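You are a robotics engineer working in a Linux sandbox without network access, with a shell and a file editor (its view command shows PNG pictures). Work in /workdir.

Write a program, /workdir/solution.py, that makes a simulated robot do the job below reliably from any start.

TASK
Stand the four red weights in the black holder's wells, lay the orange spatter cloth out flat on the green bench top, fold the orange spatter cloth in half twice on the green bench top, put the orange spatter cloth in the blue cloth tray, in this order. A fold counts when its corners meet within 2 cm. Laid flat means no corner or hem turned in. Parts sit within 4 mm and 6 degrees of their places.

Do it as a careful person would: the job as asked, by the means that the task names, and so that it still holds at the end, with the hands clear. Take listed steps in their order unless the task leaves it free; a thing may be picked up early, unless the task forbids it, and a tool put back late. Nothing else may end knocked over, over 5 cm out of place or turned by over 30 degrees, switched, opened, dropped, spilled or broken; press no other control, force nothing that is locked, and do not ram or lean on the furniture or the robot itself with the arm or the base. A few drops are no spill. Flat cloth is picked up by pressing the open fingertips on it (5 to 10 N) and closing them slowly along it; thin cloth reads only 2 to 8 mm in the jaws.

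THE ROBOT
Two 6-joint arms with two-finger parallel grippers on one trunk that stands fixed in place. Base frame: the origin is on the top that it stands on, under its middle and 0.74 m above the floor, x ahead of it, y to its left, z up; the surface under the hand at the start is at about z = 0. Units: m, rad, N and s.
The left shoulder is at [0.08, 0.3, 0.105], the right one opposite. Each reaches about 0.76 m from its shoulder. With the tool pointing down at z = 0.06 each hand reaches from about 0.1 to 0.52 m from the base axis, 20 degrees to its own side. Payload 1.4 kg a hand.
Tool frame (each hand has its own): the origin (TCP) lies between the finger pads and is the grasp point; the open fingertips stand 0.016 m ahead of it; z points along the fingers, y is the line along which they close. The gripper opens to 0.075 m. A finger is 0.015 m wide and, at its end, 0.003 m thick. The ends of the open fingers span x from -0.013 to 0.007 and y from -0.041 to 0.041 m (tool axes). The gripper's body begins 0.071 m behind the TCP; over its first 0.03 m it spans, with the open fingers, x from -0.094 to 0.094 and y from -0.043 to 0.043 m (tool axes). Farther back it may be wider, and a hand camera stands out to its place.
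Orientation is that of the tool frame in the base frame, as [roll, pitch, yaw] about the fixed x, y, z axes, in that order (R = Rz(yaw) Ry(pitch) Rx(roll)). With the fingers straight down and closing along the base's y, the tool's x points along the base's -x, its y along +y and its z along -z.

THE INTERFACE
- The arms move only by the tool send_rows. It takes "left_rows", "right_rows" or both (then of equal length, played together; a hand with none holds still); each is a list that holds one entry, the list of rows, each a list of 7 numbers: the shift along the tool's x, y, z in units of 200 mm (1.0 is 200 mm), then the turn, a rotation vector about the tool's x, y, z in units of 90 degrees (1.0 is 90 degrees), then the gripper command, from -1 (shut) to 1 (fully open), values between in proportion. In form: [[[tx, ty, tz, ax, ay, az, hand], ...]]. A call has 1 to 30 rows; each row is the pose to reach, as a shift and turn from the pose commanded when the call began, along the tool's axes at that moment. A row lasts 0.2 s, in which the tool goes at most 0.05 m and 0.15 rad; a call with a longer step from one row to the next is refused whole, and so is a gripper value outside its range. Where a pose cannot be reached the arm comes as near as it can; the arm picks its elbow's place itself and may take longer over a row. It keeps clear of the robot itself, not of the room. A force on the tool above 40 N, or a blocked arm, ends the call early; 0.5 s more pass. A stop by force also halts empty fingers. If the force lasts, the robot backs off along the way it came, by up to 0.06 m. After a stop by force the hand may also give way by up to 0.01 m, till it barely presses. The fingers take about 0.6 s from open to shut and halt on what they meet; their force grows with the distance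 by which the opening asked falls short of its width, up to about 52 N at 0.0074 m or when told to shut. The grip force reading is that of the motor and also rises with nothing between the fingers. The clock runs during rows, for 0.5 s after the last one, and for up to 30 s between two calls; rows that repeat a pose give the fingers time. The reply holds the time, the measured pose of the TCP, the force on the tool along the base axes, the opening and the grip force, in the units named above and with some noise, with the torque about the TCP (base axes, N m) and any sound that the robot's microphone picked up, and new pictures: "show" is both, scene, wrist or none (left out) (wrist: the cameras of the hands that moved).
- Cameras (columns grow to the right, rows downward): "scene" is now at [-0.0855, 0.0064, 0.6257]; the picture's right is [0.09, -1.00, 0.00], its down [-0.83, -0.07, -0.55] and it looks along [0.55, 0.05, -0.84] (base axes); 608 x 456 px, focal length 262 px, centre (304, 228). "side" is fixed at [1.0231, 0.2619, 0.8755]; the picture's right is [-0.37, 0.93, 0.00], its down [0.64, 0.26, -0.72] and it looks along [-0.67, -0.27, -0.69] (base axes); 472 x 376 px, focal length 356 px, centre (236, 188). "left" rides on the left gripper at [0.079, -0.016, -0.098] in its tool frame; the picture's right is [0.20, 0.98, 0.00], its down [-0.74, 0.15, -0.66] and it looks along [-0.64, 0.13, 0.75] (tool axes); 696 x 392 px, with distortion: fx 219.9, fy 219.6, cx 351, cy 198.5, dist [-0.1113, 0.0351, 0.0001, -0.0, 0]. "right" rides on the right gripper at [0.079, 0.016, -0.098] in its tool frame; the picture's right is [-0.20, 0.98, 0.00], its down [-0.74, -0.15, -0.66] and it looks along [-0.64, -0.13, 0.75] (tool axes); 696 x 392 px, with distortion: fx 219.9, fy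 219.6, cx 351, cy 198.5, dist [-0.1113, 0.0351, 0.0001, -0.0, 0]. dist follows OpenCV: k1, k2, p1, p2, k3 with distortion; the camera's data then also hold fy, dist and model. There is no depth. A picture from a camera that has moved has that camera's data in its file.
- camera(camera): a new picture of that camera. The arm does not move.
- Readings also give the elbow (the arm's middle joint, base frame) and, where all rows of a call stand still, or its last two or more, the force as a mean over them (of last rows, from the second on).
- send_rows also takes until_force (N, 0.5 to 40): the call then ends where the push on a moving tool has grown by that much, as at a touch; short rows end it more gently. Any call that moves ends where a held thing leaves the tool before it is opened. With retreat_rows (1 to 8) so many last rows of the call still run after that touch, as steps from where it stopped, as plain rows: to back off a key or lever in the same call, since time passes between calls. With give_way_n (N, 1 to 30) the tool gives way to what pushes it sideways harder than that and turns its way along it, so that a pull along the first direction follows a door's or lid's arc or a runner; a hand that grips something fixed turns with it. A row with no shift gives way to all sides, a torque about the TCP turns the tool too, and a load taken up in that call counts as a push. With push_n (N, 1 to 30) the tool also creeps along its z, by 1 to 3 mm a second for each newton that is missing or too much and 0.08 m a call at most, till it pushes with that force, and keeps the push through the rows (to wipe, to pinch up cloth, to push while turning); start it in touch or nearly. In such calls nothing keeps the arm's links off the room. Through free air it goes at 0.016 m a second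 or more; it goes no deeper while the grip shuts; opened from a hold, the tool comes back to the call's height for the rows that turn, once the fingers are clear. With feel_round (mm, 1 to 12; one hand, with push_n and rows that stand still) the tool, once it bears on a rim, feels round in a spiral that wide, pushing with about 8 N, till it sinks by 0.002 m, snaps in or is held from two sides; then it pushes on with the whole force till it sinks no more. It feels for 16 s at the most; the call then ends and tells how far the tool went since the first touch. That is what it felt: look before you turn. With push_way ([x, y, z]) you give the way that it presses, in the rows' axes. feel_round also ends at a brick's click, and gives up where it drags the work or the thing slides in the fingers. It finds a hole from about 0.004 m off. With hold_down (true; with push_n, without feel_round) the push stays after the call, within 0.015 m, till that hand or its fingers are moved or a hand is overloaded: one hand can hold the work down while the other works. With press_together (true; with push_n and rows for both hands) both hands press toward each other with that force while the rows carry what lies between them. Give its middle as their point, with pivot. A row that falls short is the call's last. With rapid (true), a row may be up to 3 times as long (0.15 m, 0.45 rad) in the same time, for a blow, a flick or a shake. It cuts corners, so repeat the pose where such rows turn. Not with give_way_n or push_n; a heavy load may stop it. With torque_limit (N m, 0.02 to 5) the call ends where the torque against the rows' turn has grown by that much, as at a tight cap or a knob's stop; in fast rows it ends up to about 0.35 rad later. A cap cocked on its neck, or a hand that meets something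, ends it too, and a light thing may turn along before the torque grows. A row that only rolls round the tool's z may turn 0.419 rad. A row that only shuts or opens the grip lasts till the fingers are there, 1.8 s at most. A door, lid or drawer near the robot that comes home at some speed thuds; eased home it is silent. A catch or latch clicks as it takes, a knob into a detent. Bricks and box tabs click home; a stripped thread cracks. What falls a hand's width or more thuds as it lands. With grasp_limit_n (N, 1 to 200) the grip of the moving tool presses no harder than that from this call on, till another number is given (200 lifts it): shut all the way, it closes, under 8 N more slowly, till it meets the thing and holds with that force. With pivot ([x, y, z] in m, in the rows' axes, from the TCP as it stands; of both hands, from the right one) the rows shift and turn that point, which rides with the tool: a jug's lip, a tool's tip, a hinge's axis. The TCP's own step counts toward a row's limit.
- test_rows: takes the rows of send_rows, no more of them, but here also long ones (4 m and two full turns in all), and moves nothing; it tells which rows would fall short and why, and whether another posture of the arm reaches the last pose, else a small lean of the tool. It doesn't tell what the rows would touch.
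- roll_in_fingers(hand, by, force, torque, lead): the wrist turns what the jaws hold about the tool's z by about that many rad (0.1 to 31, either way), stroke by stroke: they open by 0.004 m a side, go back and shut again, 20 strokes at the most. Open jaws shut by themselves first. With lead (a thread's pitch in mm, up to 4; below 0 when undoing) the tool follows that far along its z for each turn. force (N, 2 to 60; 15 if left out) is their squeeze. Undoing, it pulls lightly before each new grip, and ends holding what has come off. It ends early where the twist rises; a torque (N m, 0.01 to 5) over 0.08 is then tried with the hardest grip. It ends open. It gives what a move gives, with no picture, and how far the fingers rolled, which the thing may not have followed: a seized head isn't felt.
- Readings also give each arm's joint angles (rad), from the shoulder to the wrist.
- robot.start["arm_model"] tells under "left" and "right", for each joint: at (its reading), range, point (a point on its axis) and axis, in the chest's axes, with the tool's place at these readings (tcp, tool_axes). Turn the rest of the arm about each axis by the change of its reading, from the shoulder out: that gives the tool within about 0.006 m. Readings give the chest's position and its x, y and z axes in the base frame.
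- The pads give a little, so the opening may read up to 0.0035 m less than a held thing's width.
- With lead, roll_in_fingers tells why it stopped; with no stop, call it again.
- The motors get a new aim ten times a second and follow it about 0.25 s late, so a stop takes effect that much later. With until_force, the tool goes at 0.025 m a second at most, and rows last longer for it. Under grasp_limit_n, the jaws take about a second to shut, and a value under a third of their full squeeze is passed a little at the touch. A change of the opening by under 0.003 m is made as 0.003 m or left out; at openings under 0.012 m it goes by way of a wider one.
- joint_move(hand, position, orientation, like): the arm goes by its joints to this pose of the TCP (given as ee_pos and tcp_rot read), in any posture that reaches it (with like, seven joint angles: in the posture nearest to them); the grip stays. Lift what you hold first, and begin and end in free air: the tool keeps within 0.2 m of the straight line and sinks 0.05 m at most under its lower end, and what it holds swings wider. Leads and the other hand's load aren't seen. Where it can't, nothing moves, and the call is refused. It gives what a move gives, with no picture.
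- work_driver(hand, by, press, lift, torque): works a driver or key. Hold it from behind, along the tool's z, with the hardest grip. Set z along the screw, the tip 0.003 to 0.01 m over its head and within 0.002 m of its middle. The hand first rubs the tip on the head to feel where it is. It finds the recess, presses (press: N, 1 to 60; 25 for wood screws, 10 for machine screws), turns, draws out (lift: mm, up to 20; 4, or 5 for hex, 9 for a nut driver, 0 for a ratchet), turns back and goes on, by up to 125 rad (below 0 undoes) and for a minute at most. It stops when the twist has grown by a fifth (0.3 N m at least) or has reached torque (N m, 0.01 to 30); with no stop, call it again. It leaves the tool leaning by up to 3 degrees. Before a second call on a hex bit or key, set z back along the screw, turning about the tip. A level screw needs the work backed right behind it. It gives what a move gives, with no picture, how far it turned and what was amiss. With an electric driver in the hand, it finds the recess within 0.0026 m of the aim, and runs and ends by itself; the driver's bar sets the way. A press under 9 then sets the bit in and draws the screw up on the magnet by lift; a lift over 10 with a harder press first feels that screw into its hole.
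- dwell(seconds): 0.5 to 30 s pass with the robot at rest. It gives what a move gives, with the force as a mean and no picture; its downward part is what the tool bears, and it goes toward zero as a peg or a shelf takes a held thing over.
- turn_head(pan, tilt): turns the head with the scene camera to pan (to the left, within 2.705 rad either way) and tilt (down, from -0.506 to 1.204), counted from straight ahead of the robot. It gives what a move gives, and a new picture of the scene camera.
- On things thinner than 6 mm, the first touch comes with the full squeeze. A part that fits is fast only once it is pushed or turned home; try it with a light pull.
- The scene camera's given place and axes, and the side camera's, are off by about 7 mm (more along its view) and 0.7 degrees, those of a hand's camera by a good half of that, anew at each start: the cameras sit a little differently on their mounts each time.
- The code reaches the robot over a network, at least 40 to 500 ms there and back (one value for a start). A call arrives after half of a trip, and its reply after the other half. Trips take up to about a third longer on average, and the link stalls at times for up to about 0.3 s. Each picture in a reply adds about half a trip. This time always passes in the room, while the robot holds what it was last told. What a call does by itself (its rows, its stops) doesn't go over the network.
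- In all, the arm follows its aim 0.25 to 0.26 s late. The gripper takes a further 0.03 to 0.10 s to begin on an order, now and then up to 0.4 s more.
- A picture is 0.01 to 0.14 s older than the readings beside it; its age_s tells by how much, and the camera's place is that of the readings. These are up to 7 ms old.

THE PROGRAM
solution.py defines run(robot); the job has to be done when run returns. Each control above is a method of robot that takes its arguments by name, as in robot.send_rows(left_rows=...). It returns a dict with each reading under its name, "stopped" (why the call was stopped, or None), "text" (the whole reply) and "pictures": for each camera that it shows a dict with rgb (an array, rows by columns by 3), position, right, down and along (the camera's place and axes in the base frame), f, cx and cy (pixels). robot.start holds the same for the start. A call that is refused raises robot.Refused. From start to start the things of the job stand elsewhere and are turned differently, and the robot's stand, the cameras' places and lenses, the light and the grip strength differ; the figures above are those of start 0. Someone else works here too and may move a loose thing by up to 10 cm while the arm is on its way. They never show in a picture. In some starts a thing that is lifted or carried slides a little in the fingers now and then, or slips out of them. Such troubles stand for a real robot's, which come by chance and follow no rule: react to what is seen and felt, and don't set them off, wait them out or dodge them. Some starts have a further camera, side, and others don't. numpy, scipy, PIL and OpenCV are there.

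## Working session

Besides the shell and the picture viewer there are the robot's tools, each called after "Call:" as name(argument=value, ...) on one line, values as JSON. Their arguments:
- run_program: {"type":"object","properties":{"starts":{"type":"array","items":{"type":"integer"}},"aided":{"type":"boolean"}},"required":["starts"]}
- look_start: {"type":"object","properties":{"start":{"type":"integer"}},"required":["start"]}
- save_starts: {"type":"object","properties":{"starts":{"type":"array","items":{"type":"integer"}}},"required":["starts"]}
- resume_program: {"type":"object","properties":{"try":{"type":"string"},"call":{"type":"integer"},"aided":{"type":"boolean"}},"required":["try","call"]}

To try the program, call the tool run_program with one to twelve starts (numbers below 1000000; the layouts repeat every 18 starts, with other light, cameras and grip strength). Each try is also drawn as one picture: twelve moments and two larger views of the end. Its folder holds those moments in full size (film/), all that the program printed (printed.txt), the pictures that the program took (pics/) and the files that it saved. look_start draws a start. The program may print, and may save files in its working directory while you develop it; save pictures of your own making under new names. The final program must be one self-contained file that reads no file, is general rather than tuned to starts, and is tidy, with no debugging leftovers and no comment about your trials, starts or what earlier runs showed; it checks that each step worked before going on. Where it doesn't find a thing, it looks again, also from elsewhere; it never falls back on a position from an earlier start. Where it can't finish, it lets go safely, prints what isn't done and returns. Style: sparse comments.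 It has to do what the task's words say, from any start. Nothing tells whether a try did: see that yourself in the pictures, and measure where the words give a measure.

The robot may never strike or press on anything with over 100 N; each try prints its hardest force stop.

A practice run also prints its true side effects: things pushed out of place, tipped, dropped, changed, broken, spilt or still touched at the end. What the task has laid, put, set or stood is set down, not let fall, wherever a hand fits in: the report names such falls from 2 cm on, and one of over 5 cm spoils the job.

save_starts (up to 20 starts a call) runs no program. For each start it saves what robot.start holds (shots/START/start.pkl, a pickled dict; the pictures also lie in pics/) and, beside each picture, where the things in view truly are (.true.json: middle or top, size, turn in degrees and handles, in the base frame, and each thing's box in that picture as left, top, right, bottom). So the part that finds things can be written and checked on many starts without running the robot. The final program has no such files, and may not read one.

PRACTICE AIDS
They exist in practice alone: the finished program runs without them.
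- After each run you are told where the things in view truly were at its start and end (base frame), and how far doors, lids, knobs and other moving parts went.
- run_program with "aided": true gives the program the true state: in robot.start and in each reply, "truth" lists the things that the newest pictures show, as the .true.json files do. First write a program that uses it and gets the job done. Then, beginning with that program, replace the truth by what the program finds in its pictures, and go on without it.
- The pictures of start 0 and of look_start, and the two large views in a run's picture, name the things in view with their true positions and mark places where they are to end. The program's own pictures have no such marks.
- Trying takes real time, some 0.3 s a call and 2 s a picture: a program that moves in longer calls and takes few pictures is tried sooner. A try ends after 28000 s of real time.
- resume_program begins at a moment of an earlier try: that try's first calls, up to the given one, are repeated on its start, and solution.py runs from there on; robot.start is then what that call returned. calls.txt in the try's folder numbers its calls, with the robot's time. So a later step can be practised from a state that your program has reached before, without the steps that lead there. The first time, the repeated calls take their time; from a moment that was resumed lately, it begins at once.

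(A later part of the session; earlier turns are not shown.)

View /workdir/view/a.png

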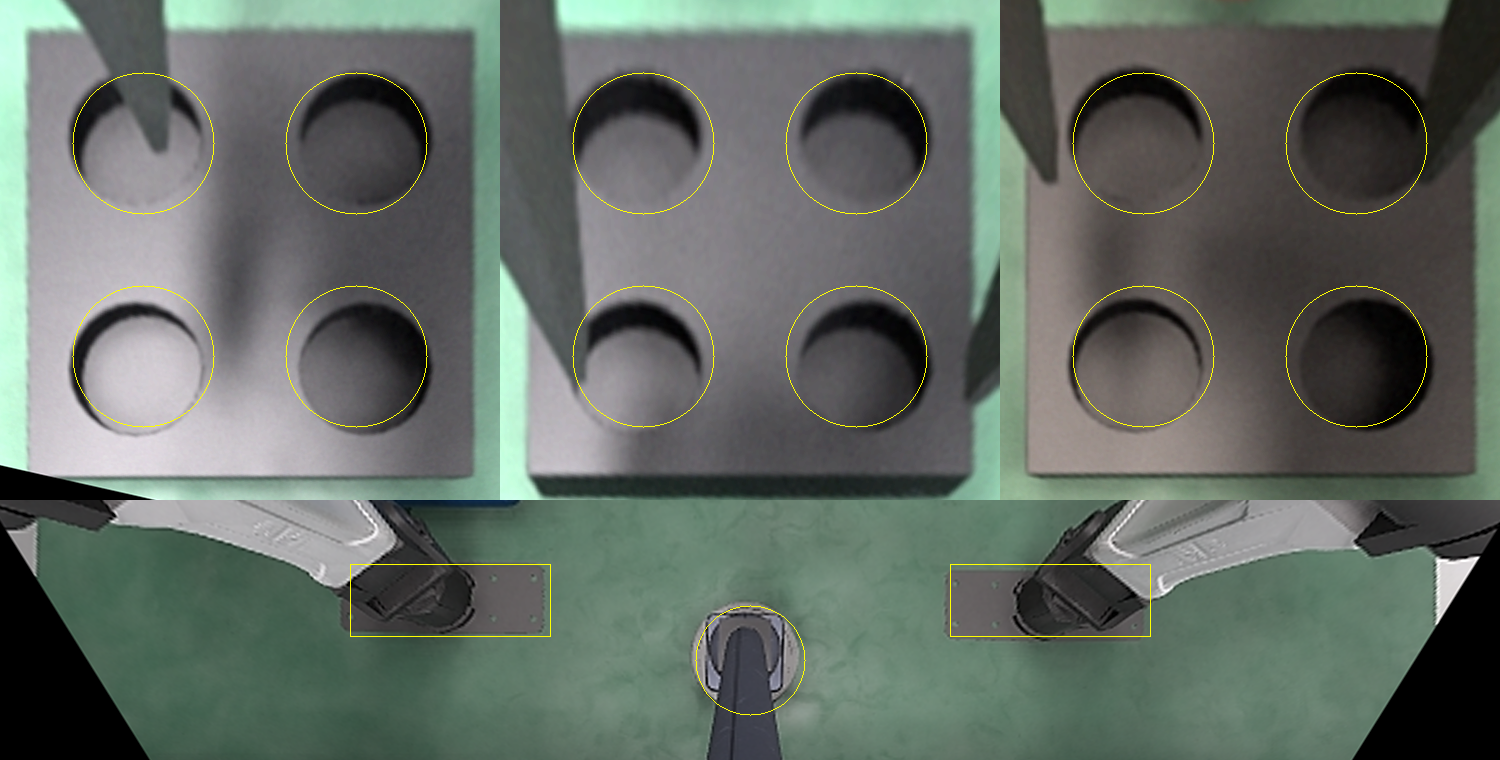

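```bash
cd /workdir; mkdir -p src; cat > src/1_core.py <<'E'
"""Stands the weights in the holder, then spreads the cloth, folds it twice and lays it in the tray."""
import itertools
from collections import namedtuple

import cv2
import numpy as np
from scipy.ndimage import map_coordinates
from scipy.optimize import least_squares
from scipy.spatial.transform import Rotation

UP = np.array([0., 0., 1.])
TIP = .016
OPEN = .075


class Unfinished(Exception):
    pass


# ---------------------------------------------------------------- geometry

def turn(vector):
    return cv2.Rodrigues(np.asarray(vector, float))[0]


def turn_of(R):
    return Rotation.from_matrix(R).as_rotvec()


def norm(v):
    return np.linalg.norm(v, axis=-1)


def unit(v):
    return v / np.maximum(norm(v), 1e-12)[..., None]


def bearing(v):
    return np.arctan2(v[1], v[0])


def towards(angle):
    return np.array([np.cos(angle), np.sin(angle)])


def across(v):
    return np.stack([-v[..., 1], v[..., 0]], -1)


def wrap(angle):
    return (angle + np.pi) % (2 * np.pi) - np.pi


def at(xy, z):
    return np.array([xy[0], xy[1], z])


def tool(heading, lean=0., roll=0.):
    """Fingers down, leaning towards the heading and closing across it, then rolled about themselves."""
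    return turn(UP * heading) @ turn([0, -lean, 0]) @ np.diag([-1., 1., -1.]) @ turn(-UP * roll)


def gap_to_path(points, a, b):
    share = np.clip((points - a) @ (b - a) / max((b - a) @ (b - a), 1e-9), 0, 1)
    return norm(points - a - share[:, None] * (b - a)).min(initial=1.)


# ---------------------------------------------------------------- arms

Step = namedtuple('Step', 'p R jaw press rows pace', defaults=(None, None, None, None, 1, .04))


class Arm:
    """Kinematics of one arm, with the calibrated difference between its readings and the truth."""
    JOINTS = [0, 1, 3, 4, 5, 6]
    STIFFNESS = np.array([80., 80., 80., 20., 10., 10.])

    def __init__(self, name, start):
        model, chest = start['arm_model'][name], np.array(start['chest position'])
        self.name, self.side = name, 1 if name == 'left' else -1
        self.home = np.array(model['at'])[self.JOINTS]
        self.low, self.high = np.array(model['range'])[self.JOINTS].T
        self.low[2] = .25
        self.points = np.array(model['point'])[self.JOINTS] + chest
        self.axes = unit(np.array(model['axis'])[self.JOINTS])
        self.tcp = np.array(model['tcp']) + chest
        self.tcp_axes = Rotation.from_matrix(np.array(model['tool_axes']).T).as_matrix()
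        self.base = self.points[0, :2]
        self.home_jacobian = self.chain(self.posture(at(self.base + [.34, 0], .1)))[2][:3]
        self.error = np.zeros(9)
        self.lag = np.array([.005, .016, .018, .012, .010, .011])
        self.sag, self.way = np.zeros(6), np.zeros(6)
        self.jaw, self.press = OPEN, 0.
        self.read(start)
        self.rebase()
        camera = start['pictures'][name]
        p, R = self.reading
        self.lens_turn = Rotation.from_matrix(np.array([camera[k] for k in ('right', 'down', 'along')]) @ R).as_matrix()
        self.lens_place = R.T @ (camera['position'] - p)

    def posture(self, p):
        return np.array([bearing(p[:2] - self.base) * self.axes[0, 2], .4, 1.45, 1.2, 1.57, 0.])

    def chain(self, q):
        R, t, points, axes = np.eye(3), np.zeros(3), [], []
        for axis, point, angle in zip(self.axes, self.points, q - self.home):
            points.append(R @ point + t)
            axes.append(R @ axis)
            Q = turn(axis * angle)
            t, R = t + R @ (point - Q @ point), R @ Q
        p, axes = R @ self.tcp + t, np.array(axes)
        return p, R @ self.tcp_axes, np.vstack([np.cross(axes, p - np.array(points)).T, axes.T])

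    def true(self, q, error=None):
        error = self.error if error is None else error
        p, R, J = self.chain(q + error[:6])
        return p + error[6:9] - self.home_jacobian @ error[:6], R, J

    def solve(self, p, R, q=None, margin=.07, model=None):
        """Joint readings that put the tool at a pose, or as near as they can, and the miss."""
        q = self.posture(p) if q is None else q
        low, high = self.low + margin, self.high - margin
        for _ in range(25):
            now, axes, J = (model or self.true)(q)
            miss = np.r_[p - now, .1 * turn_of(R @ axes.T)]
            if norm(miss) < 5e-5:
                break
            J[3:] *= .1
            pull = J.T @ miss
            J[:, ((q <= low) & (pull < 0)) | ((q >= high) & (pull > 0))] = 0
            change = J.T @ np.linalg.solve(J @ J.T + 2e-5 * np.eye(6), miss)
            q = np.clip(q + change / max(1., 2 * np.abs(change).max()), low, high)
            if norm(change) < 1e-4:
                break
        return q, norm(miss)

    def reaches(self, p, R):
        return self.solve(p, R)[1] < 5e-4

    def heading(self, p):
        return bearing(p[:2] - self.base)

    def least_lean(self, points, heading=None, start=0., roll=0.):
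        for lean in np.arange(start, 1.9, .07):
            if all(self.reaches(p, tool(self.heading(p) if heading is None else heading, lean, roll)) for p in points):
                return lean
        return None

    def read(self, reply):
        self.reading = (np.array(reply[self.name + '_ee_pos']),
                        Rotation.from_euler('xyz', reply[self.name + '_tcp_rot']).as_matrix())
        angles = np.array(reply[self.name + '_joint angles'])[self.JOINTS]
        self.q = self.solve(*self.reading, angles, -.1, self.chain)[0]
        self.width = reply[self.name + '_width']
        self.force = np.array(reply.get(self.name + '_mean force', reply[self.name + '_contact_force']))

    def rebase(self):
        self.aim, self.goal_q, self.press = self.reading, self.q, 0.

    @property
    def pose(self):
        return self.true(self.q)[:2]

    @property
    def goal(self):
        return self.true(self.goal_q)[:2]

    def command(self, p, R, press):
        """The pose to ask for, so that the soft joints come to rest at p, R and press down."""
        q = self.solve(p, R, self.goal_q, .03)[0]
        self.way = np.clip(self.way + (q - self.goal_q) / .003, -1, 1)
        self.goal_q, self.press = q, press
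        bend = -press * self.chain(q)[2][2] / self.STIFFNESS
        return self.chain(np.clip(q + self.sag + self.lag * self.way + bend, self.low, self.high))[:2]

    def learn(self, rate):
        miss = np.clip(self.goal_q - self.q, -.025, .025)
        self.sag = np.clip(self.sag + rate * miss, -.06, .06)
        self.lag = np.clip(self.lag + .15 * miss * self.way, .002, .03)


class Rig:
    """Both arms and the cameras; moves are given in true base coordinates."""

    def __init__(self, robot):
        self.robot = robot
        self.left, self.right = self.arms = [Arm(name, robot.start) for name in ('left', 'right')]
        self.scene_error = np.zeros(6)
        self.views = {}

    def call(self, name, **arguments):
        reply = getattr(self.robot, name)(**arguments)
        for arm in self.arms:
            if arm.name + '_ee_pos' in reply:
                arm.read(reply)
        self.views = {arm: View(reply['pictures'][arm.name], arm) for arm in self.arms
                      if arm.name in reply.get('pictures', {})}
        return reply

    def look(self, arm=None):
        picture = self.call('camera', camera=arm.name if arm else 'scene')['pictures']
        return self.views[arm] if arm else View(picture['scene']).corrected(self.scene_error)

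    def anchor(self, arm, p, R):
        """A move by the joints, after which the commanded pose is known again."""
        q = arm.solve(p, R)[0]
        aim = arm.chain(q)[:2]
        self.call('joint_move', hand=arm.name, position=aim[0].tolist(),
                  orientation=Rotation.from_matrix(aim[1]).as_euler('xyz').tolist(),
                  like=np.insert(q, 2, 0.).tolist())
        arm.aim, arm.goal_q, arm.press = aim, q, 0.

    def move(self, plans, look=False, rest=1, learn=.15):
        """Plays one list of steps for each arm, together."""
        tracks = {arm: [] for arm in plans}
        for steps in zip(*plans.values()):
            legs, count = [], 1
            for arm, step in zip(plans, steps):
                p, R = arm.goal
                shift = np.zeros(3) if step.p is None else step.p - p
                twist = np.zeros(3) if step.R is None else turn_of(step.R @ R.T)
                legs.append((arm, step, p, R, shift, twist, arm.jaw, arm.press))
                count = max(count, step.rows, int(np.ceil(max(norm(shift) / step.pace, norm(twist) / .12))))
            for arm, step, p, R, shift, twist, jaw, press in legs:
                arm.jaw = jaw if step.jaw is None else step.jaw
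                end = press if step.press is None else step.press
                for share in np.arange(1, count + 1) / count:
                    pose = arm.command(p + share * shift, turn(share * twist) @ R, press + share * (end - press))
                    tracks[arm].append((*pose, jaw + share * (arm.jaw - jaw) if step.rows > 1 else arm.jaw))
        self.play(tracks, look, rest)
        for arm in plans:
            if learn and not arm.press:
                arm.learn(learn)

    def go(self, arm, *steps, **options):
        self.move({arm: steps}, **options)
        return self.views.get(arm)

    def play(self, tracks, look, rest):
        rows, last = [], [arm.aim for arm in tracks]
        for row in zip(*tracks.values()):
            twists = [turn_of(new[1] @ old[1].T) for old, new in zip(last, row)]
            parts = int(max(max(norm(new[0] - old[0]) / .049, norm(twist) / .148)
                            for old, new, twist in zip(last, row, twists))) + 1
            rows += [[(old[0] + share * (new[0] - old[0]), turn(share * twist) @ old[1], new[2])
                      for old, new, twist in zip(last, row, twists)] for share in np.arange(1, parts + 1) / parts]
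            last = row
        rows += rows[-1:] * rest
        while rows:
            count = 1
            while count < min(30, len(rows)) and all(
                    norm(turn_of(arm.aim[1].T @ row[1])) < 2.9 for arm, row in zip(tracks, rows[count])):
                count += 1
            batch, rows, arguments = rows[:count], rows[count:], {}
            for i, arm in enumerate(tracks):
                p, R = arm.aim
                arguments[arm.name + '_rows'] = [[
                    [*(R.T @ (row[i][0] - p) / .2).tolist(), *(turn_of(R.T @ row[i][1]) / (np.pi / 2)).tolist(),
                     float(np.clip(2 * row[i][2] / OPEN - 1, -1, 1))] for row in batch]]
            reply = self.call('send_rows', show='wrist' if look and not rows else 'none', **arguments)
            for i, arm in enumerate(tracks):
                arm.aim = batch[-1][i][:2]
            if reply['stopped']:
                for arm in tracks:
                    arm.rebase()
                raise Stopped(reply['stopped'])

    def settle(self, arm, within=.0015, look=False):
        for _ in range(2):
            if norm(arm.pose[0] - arm.goal[0]) < within:
                break
            miss = np.clip(arm.goal_q - arm.q, -.03, .03)
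            back = (miss * arm.way < 0) & (np.abs(miss) > .003)
            arm.sag = arm.sag + np.where(back, 0, miss)
            arm.way = np.where(back, np.sign(miss), arm.way)
            self.go(arm, Step(), rest=1, learn=0)
        return self.look(arm) if look else None

    def park_step(self, arm, heading=1.45):
        heading *= arm.side
        return Step(at(arm.base + .28 * towards(heading), .14), tool(heading, .2), press=0.)

    def route(self, arm, p, R, height=.13):
        """Steps that rise, swing round the arm's base at a safe height and come down to a pose."""
        now, axes = arm.goal
        steps = []
        for share in (0, .25, .5, .75, 1):
            heading = arm.heading(now) + share * wrap(arm.heading(p) - arm.heading(now))
            reach = norm(now[:2] - arm.base) * (1 - share) + norm(p[:2] - arm.base) * share
            point = at(arm.base + reach * towards(heading), max(height, now[2] + share * (p[2] - now[2])))
            ends = [turn(UP * (heading - arm.heading(x))) @ Q for x, Q in ((now, axes), (p, R))]
            rolls = [arm.solve(x, Q)[0][5] for x, Q in ((now, axes), (p, R))]
            spin = -arm.axes[5] @ arm.tcp_axes[:, 2] * (rolls[0] - rolls[1])
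            twist = turn_of(ends[1] @ turn(-UP * spin) @ ends[0].T)
            Q = turn(share * twist) @ ends[0] @ turn(UP * spin * share)
            for lean in np.arange(0, .8, .1):
                leant = turn(lean * at(-across(towards(heading)), 0)) @ Q
                if arm.reaches(point, leant):
                    Q = leant
                    break
            steps.append(Step(point, Q, press=0.))
        return steps + [Step(p, R)]

    def park(self, *arms, heading=1.45):
        self.move({arm: self.route(arm, *self.park_step(arm, heading)[:2]) for arm in arms}, rest=0, learn=0)


class Stopped(Exception):
    pass
E
cat > src/2_vision.py <<'E'


# ---------------------------------------------------------------- pictures

class View:
    """A picture with its colour classes and its camera's corrected pose."""

    def __init__(self, picture, arm=None):
        self.rgb = picture['rgb']
        self.focal = np.array([picture['f'], picture.get('fy', picture['f'])])
        self.centre = np.array([picture['cx'], picture['cy']]) - .5
        self.bend = picture.get('dist', (0., 0.))[:2]
        if arm:
            self.q = arm.q
            self.mount(arm)
        else:
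            self.place = np.array(picture['position'])
            self.axes = Rotation.from_matrix([picture[k] for k in ('right', 'down', 'along')]).as_matrix()
        r, g, b = cv2.GaussianBlur(self.rgb.astype(np.float32), (0, 0), .7).transpose(2, 0, 1)
        warm, cold = (r - g) / (r + g + 10), (b - g) / (b + g + 10)
        self.light = (r + g + b) / 3
        self.masks = {'green': (warm < -.08) & (cold < .08), 'blue': (warm < -.1) & (cold > .12),
                      'red': (warm > .35) & (cold > -.17), 'orange': (warm > .14) & (cold < -.17),
                      'grey': (np.abs(warm) < .1) & (np.abs(cold) < .17)}
        self.masks['black'] = self.masks['grey'] & (self.light < 130)
        self.contrast = {'blue': g - b, 'red': g - r, 'orange': g - r, 'grey': g - r, 'black': g - r}

    def mount(self, arm, error=None):
        self.hand = p, R = arm.true(self.q, error)[:2]
        self.place, self.axes = p + R @ arm.lens_place, arm.lens_turn @ R.T
        if error is not None and len(error) > 9:
            self.axes = turn(error[9:]) @ self.axes

    def corrected(self, error):
        view = object.__new__(View)
        view.__dict__.update(self.__dict__)
        view.place, view.axes = self.place + error[3:] @ self.axes, turn(error[:3]) @ self.axes
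        return view

    def project(self, points):
        local = (points - self.place) @ self.axes.T
        flat = local[..., :2] / np.maximum(local[..., 2:], 1e-3)
        r2 = (flat ** 2).sum(-1, keepdims=True)
        return flat * (1 + self.bend[0] * r2 + self.bend[1] * r2 ** 2) * self.focal + self.centre

    def rays(self, pixels):
        flat = seen = (pixels - self.centre) / self.focal
        for _ in range(10):
            r2 = (flat ** 2).sum(-1, keepdims=True)
            flat = seen / (1 + self.bend[0] * r2 + self.bend[1] * r2 ** 2)
        return np.concatenate([flat, np.ones_like(flat[..., :1])], -1) @ self.axes

    def on_level(self, pixels, z=0.):
        rays = self.rays(pixels)
        return (self.place + rays * (z - self.place[2]) / np.minimum(rays[..., 2:], -1e-3))[..., :2]

    def blobs(self, colour, least):
        count, labels, stats, _ = cv2.connectedComponentsWithStats(self.masks[colour].astype(np.uint8))
        return [np.argwhere(labels == k)[:, ::-1] for k in range(1, count) if stats[k, cv2.CC_STAT_AREA] >= least]


class Chart:
    """A picture seen from above, on one level."""

    def __init__(self, view, low, high, cell, z=0.):
        self.view, self.low, self.cell = view, np.array(low), cell
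        x, y = (np.arange(a, b, cell) for a, b in zip(low, high))
        points = np.stack(np.broadcast_arrays(x[None], y[:, None], z), -1)
        self.pixels = np.clip(view.project(points), -9999, 9999).astype(np.float32)

    def __getitem__(self, colour):
        return cv2.remap(self.view.masks[colour].astype(np.float32), self.pixels, None, cv2.INTER_LINEAR)

    def points(self, cells):
        return self.low + self.cell * np.asarray(cells)

    def cells(self, points):
        return (points - self.low) / self.cell


def sample(image, pixels):
    return map_coordinates(image.astype(np.float32), [pixels[..., 1], pixels[..., 0]], order=1)


Box = namedtuple('Box', 'colour top foot height')
HOLDER = Box('black', np.array([.144, .144]), np.array([.144, .144]), .016)
TRAY = Box('blue', np.array([.28, .28]), np.array([.276, .276]), .029)
PLATE = Box('grey', np.array([.072, .2]), np.array([.072, .2]), .002)
WELL_PITCH, WELL_FLOOR = .073, .007
DISC_RADIUS, DISC_HEIGHT, KNOB_HEIGHT, KNOB_WIDTH = .0198, .0146, .037, .02


def box_outline(box, pose, eye):
    """Colour, points and anticlockwise tangents of a box's outline as seen from the eye."""
    points, tangents = [], []
    for k in range(4):
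        out = towards(pose[2] + k * np.pi / 2)
        beyond = (eye[:2] - pose[:2]) @ out - box.top[k % 2] / 2
        shows_foot = beyond * box.height / (eye[2] - box.height) > (box.top - box.foot)[k % 2] / 2
        size, z = (box.foot, 0.) if shows_foot else (box.top, box.height)
        along = np.linspace(-.42, .42, 20)[:, None] * size[1 - k % 2] * across(out)
        points.append(np.c_[pose[:2] + out * size[k % 2] / 2 + along, np.full(20, z)])
        tangents.append(np.tile(at(across(out), 0), (20, 1)))
    return box.colour, np.vstack(points), np.vstack(tangents)


def disc_outline(foot, eye, axes=np.eye(3)):
    angles = bearing(axes.T @ (eye - foot)) + np.r_[np.linspace(-1.3, 1.3, 15), -2.05, -1.85, 1.85, 2.05]
    rim = towards(angles).T
    points = np.c_[DISC_RADIUS * rim, np.r_[np.zeros(15), np.full(4, DISC_HEIGHT)]]
    return 'red', foot + points @ axes.T, np.c_[across(rim), np.zeros(19)] @ axes.T


def outline_pixels(view, outline):
    pixels = view.project(outline[1])
    return pixels, across(unit(view.project(outline[1] + 1e-4 * outline[2]) - pixels))


def borders(view, colour):
    return view.masks[colour], ~view.masks['red'] if colour == 'red' else view.masks['green']


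def best_shift(view, outline, reach):
    pixels, normals = outline_pixels(view, outline)
    steps = np.arange(-reach, reach + 1, 2)
    shifts = np.array(list(itertools.product(steps, steps)))
    inside, outside = borders(view, outline[0])
    score = sum((sample(inside, pixels + shifts[:, None] - d * normals)
                 * sample(outside, pixels + shifts[:, None] + d * normals)).sum(1) for d in (4, 8))
    return shifts[np.argmax(score - .05 * norm(shifts))]


def find_edges(view, outline, reach, shift=0):
    pixels, normals = outline_pixels(view, outline)
    pixels = pixels + shift
    steps = np.arange(-reach - 3, reach + 3.01, .5)
    lines = pixels[:, None] + steps[None, :, None] * normals[:, None]
    inside, outside = (sample(mask, lines) > .7 for mask in borders(view, outline[0]))
    profile = sample(view.contrast[outline[0]], lines)
    slope = profile[:, 2:] - profile[:, :-2]
    valid = slope[:, 5:-5] * inside[:, :-12] * outside[:, 12:]
    near = valid.argmax(1)[:, None] + 5 + np.arange(-4, 5)
    weight = np.maximum(np.take_along_axis(slope, near, 1), 0) ** 2 + 1e-9
    offset = (weight * steps[1:-1][near]).sum(1) / weight.sum(1)
    limits = np.array(view.rgb.shape[1::-1]) - 1
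    seen = ((lines[:, [0, -1]] > 0) & (lines[:, [0, -1]] < limits)).all((1, 2))
    return pixels + offset[:, None] * normals, normals, seen & (valid.max(1) > 2)


def fit_outlines(sights, guess, spread, reaches, search=0):
    """Fits the numbers that sights(x) turns into (view, outline) pairs; also counts each outline's matches."""
    x = guess = np.array(guess, float)
    for reach in reaches:
        found = [find_edges(view, outline, reach, best_shift(view, outline, search) if search else 0)
                 for view, outline in sights(x)]
        search, soft = 0, max(.4, reach / 3)

        def misses(x):
            return [((view.project(outline[1]) - pixels) * normals).sum(1)[good]
                    for (view, outline), (pixels, normals, good) in zip(sights(x), found)]

        def cost(z):
            miss = np.concatenate(misses(guess + z * spread))
            return np.r_[np.sign(miss) * soft * np.sqrt(np.log1p((miss / (soft * stretch)) ** 2)) * stretch, .6 * z]

        for stretch in (10, 1) if reach > 6 else (1,):
            x = guess + spread * least_squares(cost, (x - guess) / spread, max_nfev=8).x
    return x, [int((np.abs(miss) < 1.2).sum()) for miss in misses(x)]


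def find_box(view, box):
    """Rough pose of a square thing on the bench, or None."""
    chart = Chart(view, (-.05, -.85), (.8, .85), .005, box.height / 2)
    inside, green = chart[box.colour], chart['green']
    half, best = box.top[0] / 2, (0, None)
    steps = np.arange(-int(1.6 * half / chart.cell), int(1.6 * half / chart.cell) + 1) * chart.cell
    for yaw in np.arange(-np.pi / 4, np.pi / 4, .07):
        x, y = np.meshgrid(steps, steps)
        out = np.maximum(np.abs(x * np.cos(yaw) + y * np.sin(yaw)), np.abs(y * np.cos(yaw) - x * np.sin(yaw))) - half
        core, ring = (out < 0) * 1., ((out > .002) & (out < .022)) * 1.
        filled = cv2.filter2D(inside, -1, core / core.sum()) - 2 * cv2.filter2D(green, -1, core / core.sum())
        score = np.maximum(filled, 0) * cv2.filter2D(green, -1, ring / ring.sum())
        if score.max() > best[0]:
            best = score.max(), np.r_[chart.points(np.unravel_index(score.argmax(), score.shape)[::-1]), yaw]
    return best[1] if best[0] > .15 else None


def find_fingertip(view, expected):
    """The pixel of a fingertip that stands out against a plain ground, or None."""
    x, y = np.round(expected).astype(int) - 26
    patch = cv2.GaussianBlur(view.rgb[y:y + 56, x:x + 52].astype(np.float32), (0, 0), .8)
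    ground = np.median(patch[:8].reshape(-1, 3), 0)
    apart = norm(patch - ground)
    finger = np.median(patch[-8:][apart[-8:] >= np.percentile(apart[-8:], 80)], 0)
    if norm(ground - finger) < 30 or finger.mean() > min(ground.max(), 110):
        return None
    colour = patch / (patch.sum(2, keepdims=True) + 30)
    ends = [c / (c.sum() + 30) for c in (ground, finger)]
    share = (colour - ends[0]) @ (ends[1] - ends[0]) / norm(ends[1] - ends[0]) ** 2
    mask = cv2.resize(np.minimum(share + .25, (patch - ground) @ (finger - ground) / norm(finger - ground) ** 2),
                      None, fx=4, fy=4, interpolation=cv2.INTER_CUBIC) > .55
    count, labels, stats, _ = cv2.connectedComponentsWithStats(mask.astype(np.uint8))
    if count < 2:
        return None
    rows, columns = np.nonzero(labels == 1 + stats[1:, cv2.CC_STAT_AREA].argmax())
    top = rows.min()
    if top < 16 or top > 170 or not (16 < (rows == top + 16).sum() < 48 and (rows == top + 48).sum() < 85):
        return None
    return np.array([x + (columns[rows < top + 6].mean() - 1.5) / 4, y + (top - 1.5) / 4])
E
cat > src/3_setup.py <<'E'


# ---------------------------------------------------------------- calibration and survey

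FINGERTIPS = np.array([[.004, -.039, TIP], [.004, .039, TIP]])


class Bench:
    """Where the holder and the tray stand, and the calibration that rests on them."""

    def __init__(self, rig):
        self.rig = rig
        self.holder = self.tray = None

    def calibrate(self):
        rig = self.rig
        for arm in rig.arms:
            p = arm.pose[0]
            rig.anchor(arm, at(p, .14), tool(arm.heading(p), .2))
        for heading, tilt in ((1.45, 1.), (1.1, .9), (1.7, 1.1)):
            rig.park(*rig.arms, heading=heading)
            view = View(rig.call('turn_head', pan=0., tilt=tilt)['pictures']['scene'])
            if self.calibrate_scene(view) and self.calibrate_arms():
                return
        raise Unfinished('the holder and the tray could not be measured')

    def calibrate_scene(self, view):
        rough = find_box(view, HOLDER), find_box(view, TRAY)
        if rough[0] is None or rough[1] is None:
            return False

        def sights(x):
            seen = view.corrected(x[:6])
            boxes = [(HOLDER, x[6:9]), (TRAY, x[9:])] + [(PLATE, at(arm.base, 0)) for arm in self.rig.arms]
            return [(seen, box_outline(box, pose, view.place)) for box, pose in boxes]

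        spread = np.r_[[.012] * 3, .007, .007, .012, [.03, .03, .1] * 2]
        x, counts = fit_outlines(sights, np.r_[np.zeros(6), rough[0], rough[1]], spread, (8, 4, 2))
        self.rig.scene_error, self.holder, self.tray = x[:6], x[6:9], x[9:]
        return min(counts[:2]) >= 25

    def calibrate_arms(self):
        rig = self.rig
        targets = {rig.left: (TRAY, self.tray), rig.right: (HOLDER, self.holder)}
        views = {arm: [rig.look(arm)] for arm in rig.arms}
        for back, aside, z, lean, swivel in ((.04, -.03, .12, .1, .7), (.03, 0, .1, 0., 0.), (.01, 0, .1, .45, 0.),
                                             (.04, .08, .12, .1, -.8)):
            plans = {}
            for arm, (_, pose) in targets.items():
                out = unit(pose[:2] - arm.base)
                reach = np.clip(norm(pose[:2] - arm.base) - back, .19, .33)
                p = at(arm.base + reach * out - arm.side * aside * across(out), z)
                R = tool(arm.heading(p), lean, -arm.side * swivel)
                plans[arm] = rig.route(arm, p, R) if len(views[arm]) == 1 else [Step(p, R)]
            rig.move(plans, look=True, rest=2, learn=.3)
            for arm in rig.arms:
                views[arm].append(rig.views[arm])
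        return all([self.calibrate_lens(arm, views[arm]) and self.calibrate_joints(arm, views[arm][1:], *targets[arm])
                    for arm in rig.arms])

    @staticmethod
    def calibrate_lens(arm, views):
        view = views[0]
        view.mount(arm)
        tips = view.hand[0] + FINGERTIPS @ view.hand[1].T
        found = [[pixel for pixel in (find_fingertip(v, expected) for v in views) if pixel is not None]
                 for expected in view.project(tips)]
        if not all(found):
            return False
        pixels = np.array([np.median(f, 0) for f in found])
        shift = least_squares(lambda x: np.r_[(view.project(tips - x) - pixels).ravel(), 120 * x], np.zeros(3)).x
        arm.lens_place = arm.lens_place + view.hand[1].T @ shift
        return True

    @staticmethod
    def calibrate_joints(arm, views, box, pose):
        eyes = []
        for view in views:
            view.mount(arm)
            eyes.append(view.place)

        def sights(x):
            for view, eye in zip(views, eyes):
                view.mount(arm, x[:12])
                yield view, box_outline(box, x[12:], eye)

        spread = np.r_[.012, .01, .01, .06, .04, .04, [.004] * 3, [.005] * 3, .0012, .0012, .004]
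        x, counts = fit_outlines(sights, np.r_[np.zeros(12), pose], spread, (14, 8, 4, 2), search=40)
        if sorted(counts)[1] < 18:
            return False
        arm.error, arm.lens_turn = x[:9], turn(x[9:12]) @ arm.lens_turn
        return True

    def survey(self):
        """A scene picture, in which the holder and the tray are found anew if they have moved."""
        view = self.rig.look()
        self.holder, self.tray = (self.follow(view, box, pose) for box, pose in ((HOLDER, self.holder), (TRAY, self.tray)))
        return view

    @staticmethod
    def follow(view, box, pose):
        def fit(guess):
            return fit_outlines(lambda x: [(view, box_outline(box, x, view.place))], guess, np.array([.01, .01, .05]), (4, 2))

        x, count = fit(pose)
        if count[0] >= 40:
            return x if norm(x[:2] - pose[:2]) > .003 else pose
        rough = find_box(view, box)
        if rough is not None:
            x, again = fit(rough)
            if again[0] > max(25, count[0] + 10):
                return x
        return pose

    @property
    def wells(self):
        corners = np.array([[1, 1], [1, -1], [-1, 1], [-1, -1]]) * WELL_PITCH / 2
        return self.holder[:2] + corners @ turn(UP * self.holder[2])[:2, :2].T
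E
cat > dev/debug.py <<'E'


# ================================================================ development only
import pickle as _pk, time as _tm, traceback as _tb
_LOG = []; _OUT = open('dbg.txt', 'w'); _T = {'t': 0., 'truth': None, 'n': 0}
np.set_printoptions(suppress=True, linewidth=200, precision=4)
def dbg(*a):
    print('[%d %.0f]' % (_T['n'], _T['t']), *a, file=_OUT, flush=True)
def truth(word):
    return [t for t in (_T['truth'] or []) if word in t['name']]
def tcloth():
    t = truth('spatter')
    return (np.array(t[0]['own_corners']), t[0]['lies_open']) if t else (None, None)
_call = Rig.call
def _logged(self, name, **kw):
    r = _call(self, name, **kw)
    _T['n'] += 1; _T['t'] = r.get('t', _T['t'])
    if r.get('truth'): _T['truth'] = r['truth']
    st = {a.name: dict(q=a.q, goal_q=a.goal_q, error=a.error, lens_place=a.lens_place, lens_turn=a.lens_turn, lag=a.lag, sag=a.sag, way=a.way, aim=a.aim, jaw=a.jaw, press=a.press) for a in self.arms}
    _LOG.append(dict(n=_T['n'], name=name, kw={k: v for k, v in kw.items() if not k.endswith('_rows')}, reply=r, arms=st, scene_error=self.scene_error, wall=_tm.time()))
    if r.get('stopped'): dbg('STOPPED', r['stopped'])
    txt = r.get('text', '')
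    for line in txt.split('\n'):
        if name != 'camera' and not line.startswith(('t:', 'left', 'right', 'chest', 'head', 'stopped')): dbg('TEXT', line)
    return r
Rig.call = _logged
def save_log(robot):
    _pk.dump(dict(start=robot.start, log=_LOG), open('log.pkl', 'wb'))
def guarded(f):
    def g(robot):
        _T['truth'] = robot.start.get('truth'); t0 = _tm.time()
        try:
            f(robot)
        except Exception:
            dbg(_tb.format_exc()); print(_tb.format_exc()[-400:])
        finally:
            dbg('real', round(_tm.time() - t0)); save_log(robot)
    return g
E
cat > dev/e_cal.py <<'E'
_f = fit_outlines
def fit_outlines(*a, **k):
    x, c = _f(*a, **k); dbg('fit', x, c); return x, c
@guarded
def run(robot):
    rig = Rig(robot); b = Bench(rig)
    b.calibrate()
    dbg(b.holder, b.tray, truth('blue'))
    for a in rig.arms: dbg(a.name, a.lens_place, np.degrees(a.error[:6]), a.error[6:])
    for xy, hd in (((.15, .14), -.9), ):
        plans = {a: rig.route(a, at((xy[0], xy[1] * a.side), .05), tool(hd * a.side)) for a in [rig.right]}
        rig.move(plans, rest=2)
        a = rig.right
        dbg('err', (a.pose[0] - a.goal[0]) * 1e3); rig.settle(a); dbg('err', (a.pose[0] - a.goal[0]) * 1e3)
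        for f in (2, 5, 8):
            rig.go(a, Step(at(a.goal[0], TIP), press=f, pace=.012), rest=3); dbg('press', f, a.pose[0], a.force)
        rig.go(a, Step(at(a.goal[0], .05), press=0), rest=1); dbg('err', (a.pose[0] - a.goal[0]) * 1e3)
    rig.park(*rig.arms); b.survey()
E
cat > dev/build.sh <<'E'
#!/bin/bash
cd /workdir; cat src/*.py > dev/sol.py
if [ -n "$1" ]; then cat src/*.py dev/debug.py "$@" > solution.py; else cat src/*.py > solution.py; fi
python3 -m py_compile solution.py && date
E
chmod +x dev/build.sh; dev/build.sh dev/e_cal.py
cat > dev/t9.py <<'E'
from sol import *
import pickle,time
np.set_printoptions(suppress=True,linewidth=170,precision=3)
s=pickle.load(open('shots/0/start.pkl','rb'))
class R: start=s
rig=Rig(R)
for a in rig.arms:
    for tgt in (rig.park_step(a)[:2],(at((.3,.05*a.side),.03),tool(a.side*.9))):
        t=time.time(); st=rig.route(a,*tgt); print(time.time()-t)
        for x in st: print(x.p,a.solve(x.p,x.R))
        a.goal_q=a.solve(*tgt)[0]
E
python3 dev/t9.py
```

```text
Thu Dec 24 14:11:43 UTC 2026
0.011942386627197266
[0.397 0.293 0.13 ] (array([0.012, 0.445, 1.263, 1.446, 1.555, 0.019]), np.float64(2.0210201808757844e-05))
[0.364 0.41  0.13 ] (array([-0.354,  0.33 ,  1.414,  1.356,  1.559,  0.014]), np.float64(1.0164487680150979e-05))
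[0.293 0.502 0.13 ] (array([-0.72 ,  0.222,  1.547,  1.278,  1.563,  0.009]), np.float64(2.143878174479378e-07))
[0.198 0.56  0.133] (array([-1.085,  0.117,  1.655,  1.222,  1.567,  0.005]), np.float64(7.169336761346751e-07))
[0.094 0.578 0.14 ] (array([-1.45 ,  0.014,  1.737,  1.19 ,  1.571,  0.   ]), np.float64(2.286321634679552e-06))
[0.094 0.578 0.14 ] (array([-1.45 ,  0.014,  1.737,  1.19 ,  1.571,  0.   ]), np.float64(2.286321634683778e-06))
0.014984369277954102
[0.094 0.578 0.14 ] (array([-1.45 ,  0.014,  1.737,  1.19 ,  1.571,  0.   ]), np.float64(2.2866296485971267e-06))
[0.248 0.53  0.13 ] (array([-0.943,  0.109,  1.678,  1.204,  1.565,  0.37 ]), np.float64(4.5396083884366635e-07))
[0.357 0.399 0.13 ] (array([-0.422,  0.182,  1.601,  1.259,  1.564,  0.754]), np.float64(2.9019728995295696e-06))
[0.38  0.221 0.13 ] (array([0.118, 0.234, 1.542, 1.315, 1.567, 1.155]), np.float64(7.14953105584141e-07))
[0.3  0.05 0.13] (array([0.679, 0.275, 1.493, 1.374, 1.571, 1.579]), np.float64(3.708752613372771e-07))
[0.3  0.05 0.03] (array([0.679, 0.332, 1.821, 0.989, 1.571, 1.579]), np.float64(4.526167709562388e-07))
0.010941267013549805
[ 0.398 -0.294  0.13 ] (array([0.009, 0.455, 1.248, 1.459, 1.557, 0.015]), np.float64(2.266860391506063e-05))
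[ 0.364 -0.41   0.13 ] (array([-0.356,  0.338,  1.404,  1.365,  1.56 ,  0.011]), np.float64(9.654703247919746e-06))
[ 0.293 -0.503  0.131] (array([-0.721,  0.226,  1.539,  1.287,  1.564,  0.007]), np.float64(4.811786983119021e-05))
[ 0.198 -0.56   0.135] (array([-1.086,  0.119,  1.643,  1.234,  1.567,  0.004]), np.float64(7.21144511186561e-07))
[ 0.094 -0.578  0.14 ] (array([-1.45 ,  0.014,  1.737,  1.191,  1.571, -0.   ]), np.float64(2.2876257951442107e-06))
[ 0.094 -0.578  0.14 ] (array([-1.45 ,  0.014,  1.737,  1.191,  1.571, -0.   ]), np.float64(2.2876257950622e-06))
0.016122102737426758
[ 0.094 -0.578  0.14 ] (array([-1.45 ,  0.014,  1.737,  1.191,  1.571, -0.   ]), np.float64(2.2879340730506877e-06))
[ 0.247 -0.53   0.13 ] (array([-0.943,  0.109,  1.678,  1.205,  1.565,  0.37 ]), np.float64(4.5684429968546865e-07))
[ 0.357 -0.399  0.13 ] (array([-0.422,  0.181,  1.601,  1.26 ,  1.564,  0.753]), np.float64(2.8957732596888457e-06))
[ 0.38  -0.221  0.13 ] (array([0.117, 0.233, 1.543, 1.315, 1.567, 1.155]), np.float64(7.050017400420924e-07))
[ 0.3  -0.05  0.13] (array([0.678, 0.274, 1.494, 1.374, 1.571, 1.578]), np.float64(3.6518093929213717e-07))
[ 0.3  -0.05  0.03] (array([0.678, 0.331, 1.822, 0.989, 1.571, 1.578]), np.float64(4.465056248504244e-07))
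```

```bash
cd /workdir; python3 - <<'E'
import re
p='src/2_vision.py'; s=open(p).read()
s=s.replace("""        if error is not None and len(error) > 9:
            self.axes = turn(error[9:]) @ self.axes
""","")
open(p,'w').write(s)
p='src/3_setup.py'; s=open(p).read()
s=s.replace("view.mount(arm, x[:12])","view.mount(arm, x[:9])").replace("box_outline(box, x[12:], eye)","box_outline(box, x[9:], eye)")
s=s.replace("[.004] * 3, [.005] * 3, .0012","[.004] * 3, .0012").replace("np.r_[np.zeros(12), pose]","np.r_[np.zeros(9), pose]")
s=s.replace("arm.error, arm.lens_turn = x[:9], turn(x[9:12]) @ arm.lens_turn","arm.error = x[:9]")
open(p,'w').write(s)
E
dev/build.sh dev/e_cal.py
```

```text
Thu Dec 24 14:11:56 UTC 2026
```

Call:
run_program(starts=[0,1,3,5,7,10,14,17], aided=true)

```text
start 0: the program ran to its end; ended at 45 s after 19 calls; force stops 0; side effects: none; picture: runs/006_start0/film.png
truly, at the start (base frame, m): red cloth weight middle [0.548, -0.45, 0.023], turned 55.0 degrees; red cloth weight middle [0.45, -0.443, 0.023], turned -7.0 degrees; red cloth weight middle [0.445, -0.352, 0.023], turned 62.0 degrees; red cloth weight middle [0.568, -0.256, 0.023], turned -40.0 degrees; orange spatter cloth middle [0.322, -0.056, 0.022], its own corners [[0.328, -0.189, 0.001], [0.403, -0.066, 0.002], [0.209, 0.06, 0.001], [0.334, -0.161, 0.05]], 19% lying open; green bench top top [0.235, 0.0, 0.0], turned 90.0 degrees; cloth tray top [0.287, 0.364, 0.004], turned 91.0 degrees; blue cloth tray middle [0.287, 0.364, 0.015], turned 91.0 degrees
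truly, at the end (base frame, m): red cloth weight middle [0.548, -0.45, 0.023], turned 55.0 degrees; red cloth weight middle [0.45, -0.443, 0.023], turned -7.0 degrees; red cloth weight middle [0.445, -0.352, 0.023], turned 62.0 degrees; red cloth weight middle [0.568, -0.256, 0.023], turned -40.0 degrees; orange spatter cloth middle [0.322, -0.056, 0.022], its own corners [[0.328, -0.189, 0.001], [0.403, -0.066, 0.002], [0.209, 0.06, 0.001], [0.334, -0.161, 0.05]], 19% lying open; green bench top top [0.235, 0.0, 0.0], turned 90.0 degrees; cloth tray top [0.287, 0.364, 0.004], turned 91.0 degrees; blue cloth tray middle [0.287, 0.364, 0.015], turned 91.0 degrees

start 1: the program ran to its end; ended at 53 s after 25 calls; force stops 0; side effects: none; picture: runs/006_start1/film.png
truly, at the start (base frame, m): red cloth weight middle [0.499, -0.192, 0.023], turned -36.0 degrees; red cloth weight middle [0.557, -0.262, 0.023], turned 120.0 degrees; red cloth weight middle [0.412, -0.509, 0.023], turned 145.0 degrees; red cloth weight middle [0.473, -0.312, 0.023], turned -109.0 degrees; orange spatter cloth middle [0.394, 0.073, 0.024], its own corners [[0.401, -0.055, 0.001], [0.475, 0.066, 0.004], [0.268, 0.187, 0.001], [0.388, -0.025, 0.05]], 17% lying open; green bench top top [0.235, 0.05, 0.0], turned 90.0 degrees; cloth tray top [0.263, 0.353, 0.004], turned 91.0 degrees; blue cloth tray middle [0.263, 0.353, 0.015], turned 91.0 degrees
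truly, at the end (base frame, m): red cloth weight middle [0.499, -0.192, 0.023], turned -36.0 degrees; red cloth weight middle [0.557, -0.262, 0.023], turned 120.0 degrees; red cloth weight middle [0.412, -0.509, 0.023], turned 145.0 degrees; red cloth weight middle [0.473, -0.312, 0.023], turned -109.0 degrees; orange spatter cloth middle [0.394, 0.073, 0.024], its own corners [[0.401, -0.055, 0.001], [0.475, 0.066, 0.004], [0.268, 0.187, 0.001], [0.388, -0.025, 0.05]], 17% lying open; green bench top top [0.235, 0.05, 0.0], turned 90.0 degrees; cloth tray top [0.263, 0.353, 0.004], turned 91.0 degrees; blue cloth tray middle [0.263, 0.353, 0.015], turned 91.0 degrees

start 3: the program ran to its end; ended at 45 s after 18 calls; force stops 0; side effects: none; picture: runs/006_start3/film.png
truly, at the start (base frame, m): red cloth weight middle [0.286, -0.239, 0.023], turned -122.0 degrees; red cloth weight middle [0.351, -0.572, 0.023], turned -141.0 degrees; red cloth weight middle [0.381, -0.317, 0.023], turned -116.0 degrees; red cloth weight middle [0.278, -0.536, 0.023], turned -156.0 degrees; orange spatter cloth middle [0.331, -0.029, 0.023], its own corners [[0.314, -0.159, 0.001], [0.412, -0.056, 0.002], [0.227, 0.111, 0.001], [0.318, -0.126, 0.032]], 19% lying open; green bench top top [0.185, 0.0, 0.0], turned 90.0 degrees; cloth tray top [0.323, 0.399, 0.004], turned 101.0 degrees; blue cloth tray middle [0.323, 0.399, 0.015], turned 101.0 degrees
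truly, at the end (base frame, m): red cloth weight middle [0.286, -0.239, 0.023], turned -122.0 degrees; red cloth weight middle [0.351, -0.572, 0.023], turned -141.0 degrees; red cloth weight middle [0.381, -0.317, 0.023], turned -116.0 degrees; red cloth weight middle [0.278, -0.536, 0.023], turned -156.0 degrees; orange spatter cloth middle [0.331, -0.029, 0.023], its own corners [[0.314, -0.159, 0.001], [0.412, -0.056, 0.002], [0.227, 0.111, 0.001], [0.318, -0.126, 0.032]], 19% lying open; green bench top top [0.185, 0.0, 0.0], turned 90.0 degrees; cloth tray top [0.323, 0.399, 0.004], turned 101.0 degrees; blue cloth tray middle [0.323, 0.399, 0.015], turned 101.0 degrees

start 5: the program ran to its end; ended at 44 s after 18 calls; force stops 0; side effects: none; picture: runs/006_start5/film.png
truly, at the start (base frame, m): red cloth weight middle [0.529, -0.487, 0.023], turned 61.0 degrees; red cloth weight middle [0.424, -0.319, 0.023], turned 14.0 degrees; red cloth weight middle [0.55, -0.339, 0.023], turned -96.0 degrees; red cloth weight middle [0.447, -0.489, 0.023], turned -85.0 degrees; orange spatter cloth middle [0.267, -0.036, 0.022], its own corners [[0.352, -0.146, 0.001], [0.344, 0.004, 0.001], [0.099, -0.026, 0.001], [0.316, -0.149, 0.002]], 20% lying open; green bench top top [0.235, -0.05, 0.0], turned 90.0 degrees; cloth tray top [0.339, 0.357, 0.004], turned 70.0 degrees; blue cloth tray middle [0.339, 0.357, 0.015], turned 70.0 degrees
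truly, at the end (base frame, m): red cloth weight middle [0.529, -0.487, 0.023], turned 61.0 degrees; red cloth weight middle [0.424, -0.319, 0.023], turned 14.0 degrees; red cloth weight middle [0.55, -0.339, 0.023], turned -96.0 degrees; red cloth weight middle [0.447, -0.489, 0.023], turned -85.0 degrees; orange spatter cloth middle [0.267, -0.036, 0.022], its own corners [[0.352, -0.146, 0.001], [0.344, 0.004, 0.001], [0.099, -0.026, 0.001], [0.316, -0.149, 0.002]], 20% lying open; green bench top top [0.235, -0.05, 0.0], turned 90.0 degrees; cloth tray top [0.339, 0.357, 0.004], turned 70.0 degrees; blue cloth tray middle [0.339, 0.357, 0.015], turned 70.0 degrees

start 7: the program ran to its end; ended at 40 s after 19 calls; force stops 0; side effects: none; picture: runs/006_start7/film.png
truly, at the start (base frame, m): red cloth weight middle [0.454, -0.185, 0.023], turned 54.0 degrees; red cloth weight middle [0.527, -0.259, 0.023], turned 67.0 degrees; red cloth weight middle [0.444, -0.403, 0.023], turned 132.0 degrees; red cloth weight middle [0.426, -0.304, 0.023], turned -68.0 degrees; orange spatter cloth middle [0.355, 0.066, 0.023], its own corners [[0.346, -0.069, 0.001], [0.438, 0.031, 0.001], [0.247, 0.183, 0.001], [0.323, -0.029, 0.036]], 18% lying open; green bench top top [0.235, 0.05, 0.0], turned 90.0 degrees; cloth tray top [0.32, 0.396, 0.004], turned 83.0 degrees; blue cloth tray middle [0.32, 0.396, 0.015], turned 83.0 degrees
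truly, at the end (base frame, m): red cloth weight middle [0.454, -0.185, 0.023], turned 54.0 degrees; red cloth weight middle [0.527, -0.259, 0.023], turned 67.0 degrees; red cloth weight middle [0.444, -0.403, 0.023], turned 132.0 degrees; red cloth weight middle [0.426, -0.304, 0.023], turned -68.0 degrees; orange spatter cloth middle [0.355, 0.066, 0.023], its own corners [[0.346, -0.069, 0.001], [0.438, 0.031, 0.001], [0.247, 0.183, 0.001], [0.323, -0.029, 0.036]], 18% lying open; green bench top top [0.235, 0.05, 0.0], turned 90.0 degrees; cloth tray top [0.32, 0.396, 0.004], turned 83.0 degrees; blue cloth tray middle [0.32, 0.396, 0.015], turned 83.0 degrees

start 10: the program ran to its end; ended at 28 s after 14 calls; force stops 1, the hardest at 40 N; side effects: none; picture: runs/006_start10/film.png
truly, at the start (base frame, m): red cloth weight middle [0.502, -0.299, 0.023], turned 123.0 degrees; red cloth weight middle [0.449, -0.419, 0.023], turned -149.0 degrees; red cloth weight middle [0.462, -0.21, 0.023], turned -128.0 degrees; red cloth weight middle [0.575, -0.273, 0.023], turned -104.0 degrees; orange spatter cloth middle [0.287, 0.043, 0.025], its own corners [[0.295, -0.074, 0.001], [0.37, 0.043, 0.002], [0.18, 0.154, 0.001], [0.255, -0.074, 0.001]], 18% lying open; green bench top top [0.235, 0.05, 0.0], turned 90.0 degrees; cloth tray top [0.293, 0.488, 0.004], turned 77.0 degrees; blue cloth tray middle [0.293, 0.488, 0.015], turned 77.0 degrees
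truly, at the end (base frame, m): red cloth weight middle [0.502, -0.299, 0.023], turned 123.0 degrees; red cloth weight middle [0.449, -0.419, 0.023], turned -149.0 degrees; red cloth weight middle [0.462, -0.21, 0.023], turned -128.0 degrees; red cloth weight middle [0.575, -0.273, 0.023], turned -104.0 degrees; orange spatter cloth middle [0.287, 0.043, 0.025], its own corners [[0.295, -0.074, 0.001], [0.37, 0.043, 0.002], [0.18, 0.154, 0.001], [0.255, -0.074, 0.001]], 18% lying open; green bench top top [0.235, 0.05, 0.0], turned 90.0 degrees; cloth tray top [0.293, 0.488, 0.004], turned 77.0 degrees; blue cloth tray middle [0.293, 0.488, 0.015], turned 77.0 degrees
~~~~~~~~~^^^^^^^^^^^^^^^^^^^^^^^^^
  File "solution.py", line 230, in move
    self.play(tracks, look, rest)
    ~~~~~~~~~^^^^^^^^^^^^^^^^^^^^
  File "solution.py", line 266, in play
    raise Stopped(reply['stopped'])
<run_path>.Stopped: stopped in row 4 (right hand): the force on the tool passed its limit at 40 N (the readings are from after the stop); the commanded pose is now the measured one

start 14: the program ran to its end; ended at 39 s after 18 calls; force stops 0; side effects: none; picture: runs/006_start14/film.png
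truly, at the start (base frame, m): red cloth weight middle [0.466, -0.497, 0.023], turned 104.0 degrees; red cloth weight middle [0.528, -0.299, 0.023], turned -54.0 degrees; red cloth weight middle [0.432, -0.321, 0.023], turned -13.0 degrees; red cloth weight middle [0.485, -0.419, 0.023], turned -151.0 degrees; orange spatter cloth middle [0.367, -0.03, 0.025], its own corners [[0.417, -0.158, 0.001], [0.452, -0.02, 0.001], [0.21, 0.03, 0.003], [0.397, -0.139, 0.027]], 17% lying open; green bench top top [0.235, -0.05, 0.0], turned 90.0 degrees; cloth tray top [0.33, 0.337, 0.004], turned 67.0 degrees; blue cloth tray middle [0.33, 0.337, 0.015], turned 67.0 degrees
truly, at the end (base frame, m): red cloth weight middle [0.466, -0.497, 0.023], turned 104.0 degrees; red cloth weight middle [0.528, -0.299, 0.023], turned -54.0 degrees; red cloth weight middle [0.432, -0.321, 0.023], turned -13.0 degrees; red cloth weight middle [0.485, -0.419, 0.023], turned -151.0 degrees; orange spatter cloth middle [0.367, -0.03, 0.025], its own corners [[0.417, -0.158, 0.001], [0.452, -0.02, 0.001], [0.21, 0.03, 0.003], [0.397, -0.139, 0.027]], 17% lying open; green bench top top [0.235, -0.05, 0.0], turned 90.0 degrees; cloth tray top [0.33, 0.337, 0.004], turned 67.0 degrees; blue cloth tray middle [0.33, 0.337, 0.015], turned 67.0 degrees

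start 17: the program ran to its end; ended at 42 s after 19 calls; force stops 0; side effects: none; picture: runs/006_start17/film.png
truly, at the start (base frame, m): red cloth weight middle [0.535, -0.324, 0.023], turned 81.0 degrees; red cloth weight middle [0.429, -0.316, 0.023], turned -57.0 degrees; red cloth weight middle [0.459, -0.435, 0.023], turned 133.0 degrees; red cloth weight middle [0.426, -0.184, 0.023], turned 166.0 degrees; orange spatter cloth middle [0.232, 0.015, 0.022], its own corners [[0.307, -0.09, 0.001], [0.321, 0.053, 0.001], [0.069, 0.04, 0.001], [0.281, -0.084, 0.011]], 20% lying open; green bench top top [0.235, 0.05, 0.0], turned 90.0 degrees; cloth tray top [0.389, 0.381, 0.004], turned 62.0 degrees; blue cloth tray middle [0.389, 0.381, 0.015], turned 62.0 degrees
truly, at the end (base frame, m): red cloth weight middle [0.535, -0.324, 0.023], turned 81.0 degrees; red cloth weight middle [0.429, -0.316, 0.023], turned -57.0 degrees; red cloth weight middle [0.459, -0.435, 0.023], turned 133.0 degrees; red cloth weight middle [0.426, -0.184, 0.023], turned 166.0 degrees; orange spatter cloth middle [0.232, 0.015, 0.022], its own corners [[0.307, -0.09, 0.001], [0.321, 0.053, 0.001], [0.069, 0.04, 0.001], [0.281, -0.084, 0.011]], 20% lying open; green bench top top [0.235, 0.05, 0.0], turned 90.0 degrees; cloth tray top [0.389, 0.381, 0.004], turned 62.0 degrees; blue cloth tray middle [0.389, 0.381, 0.015], turned 62.0 degrees
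```

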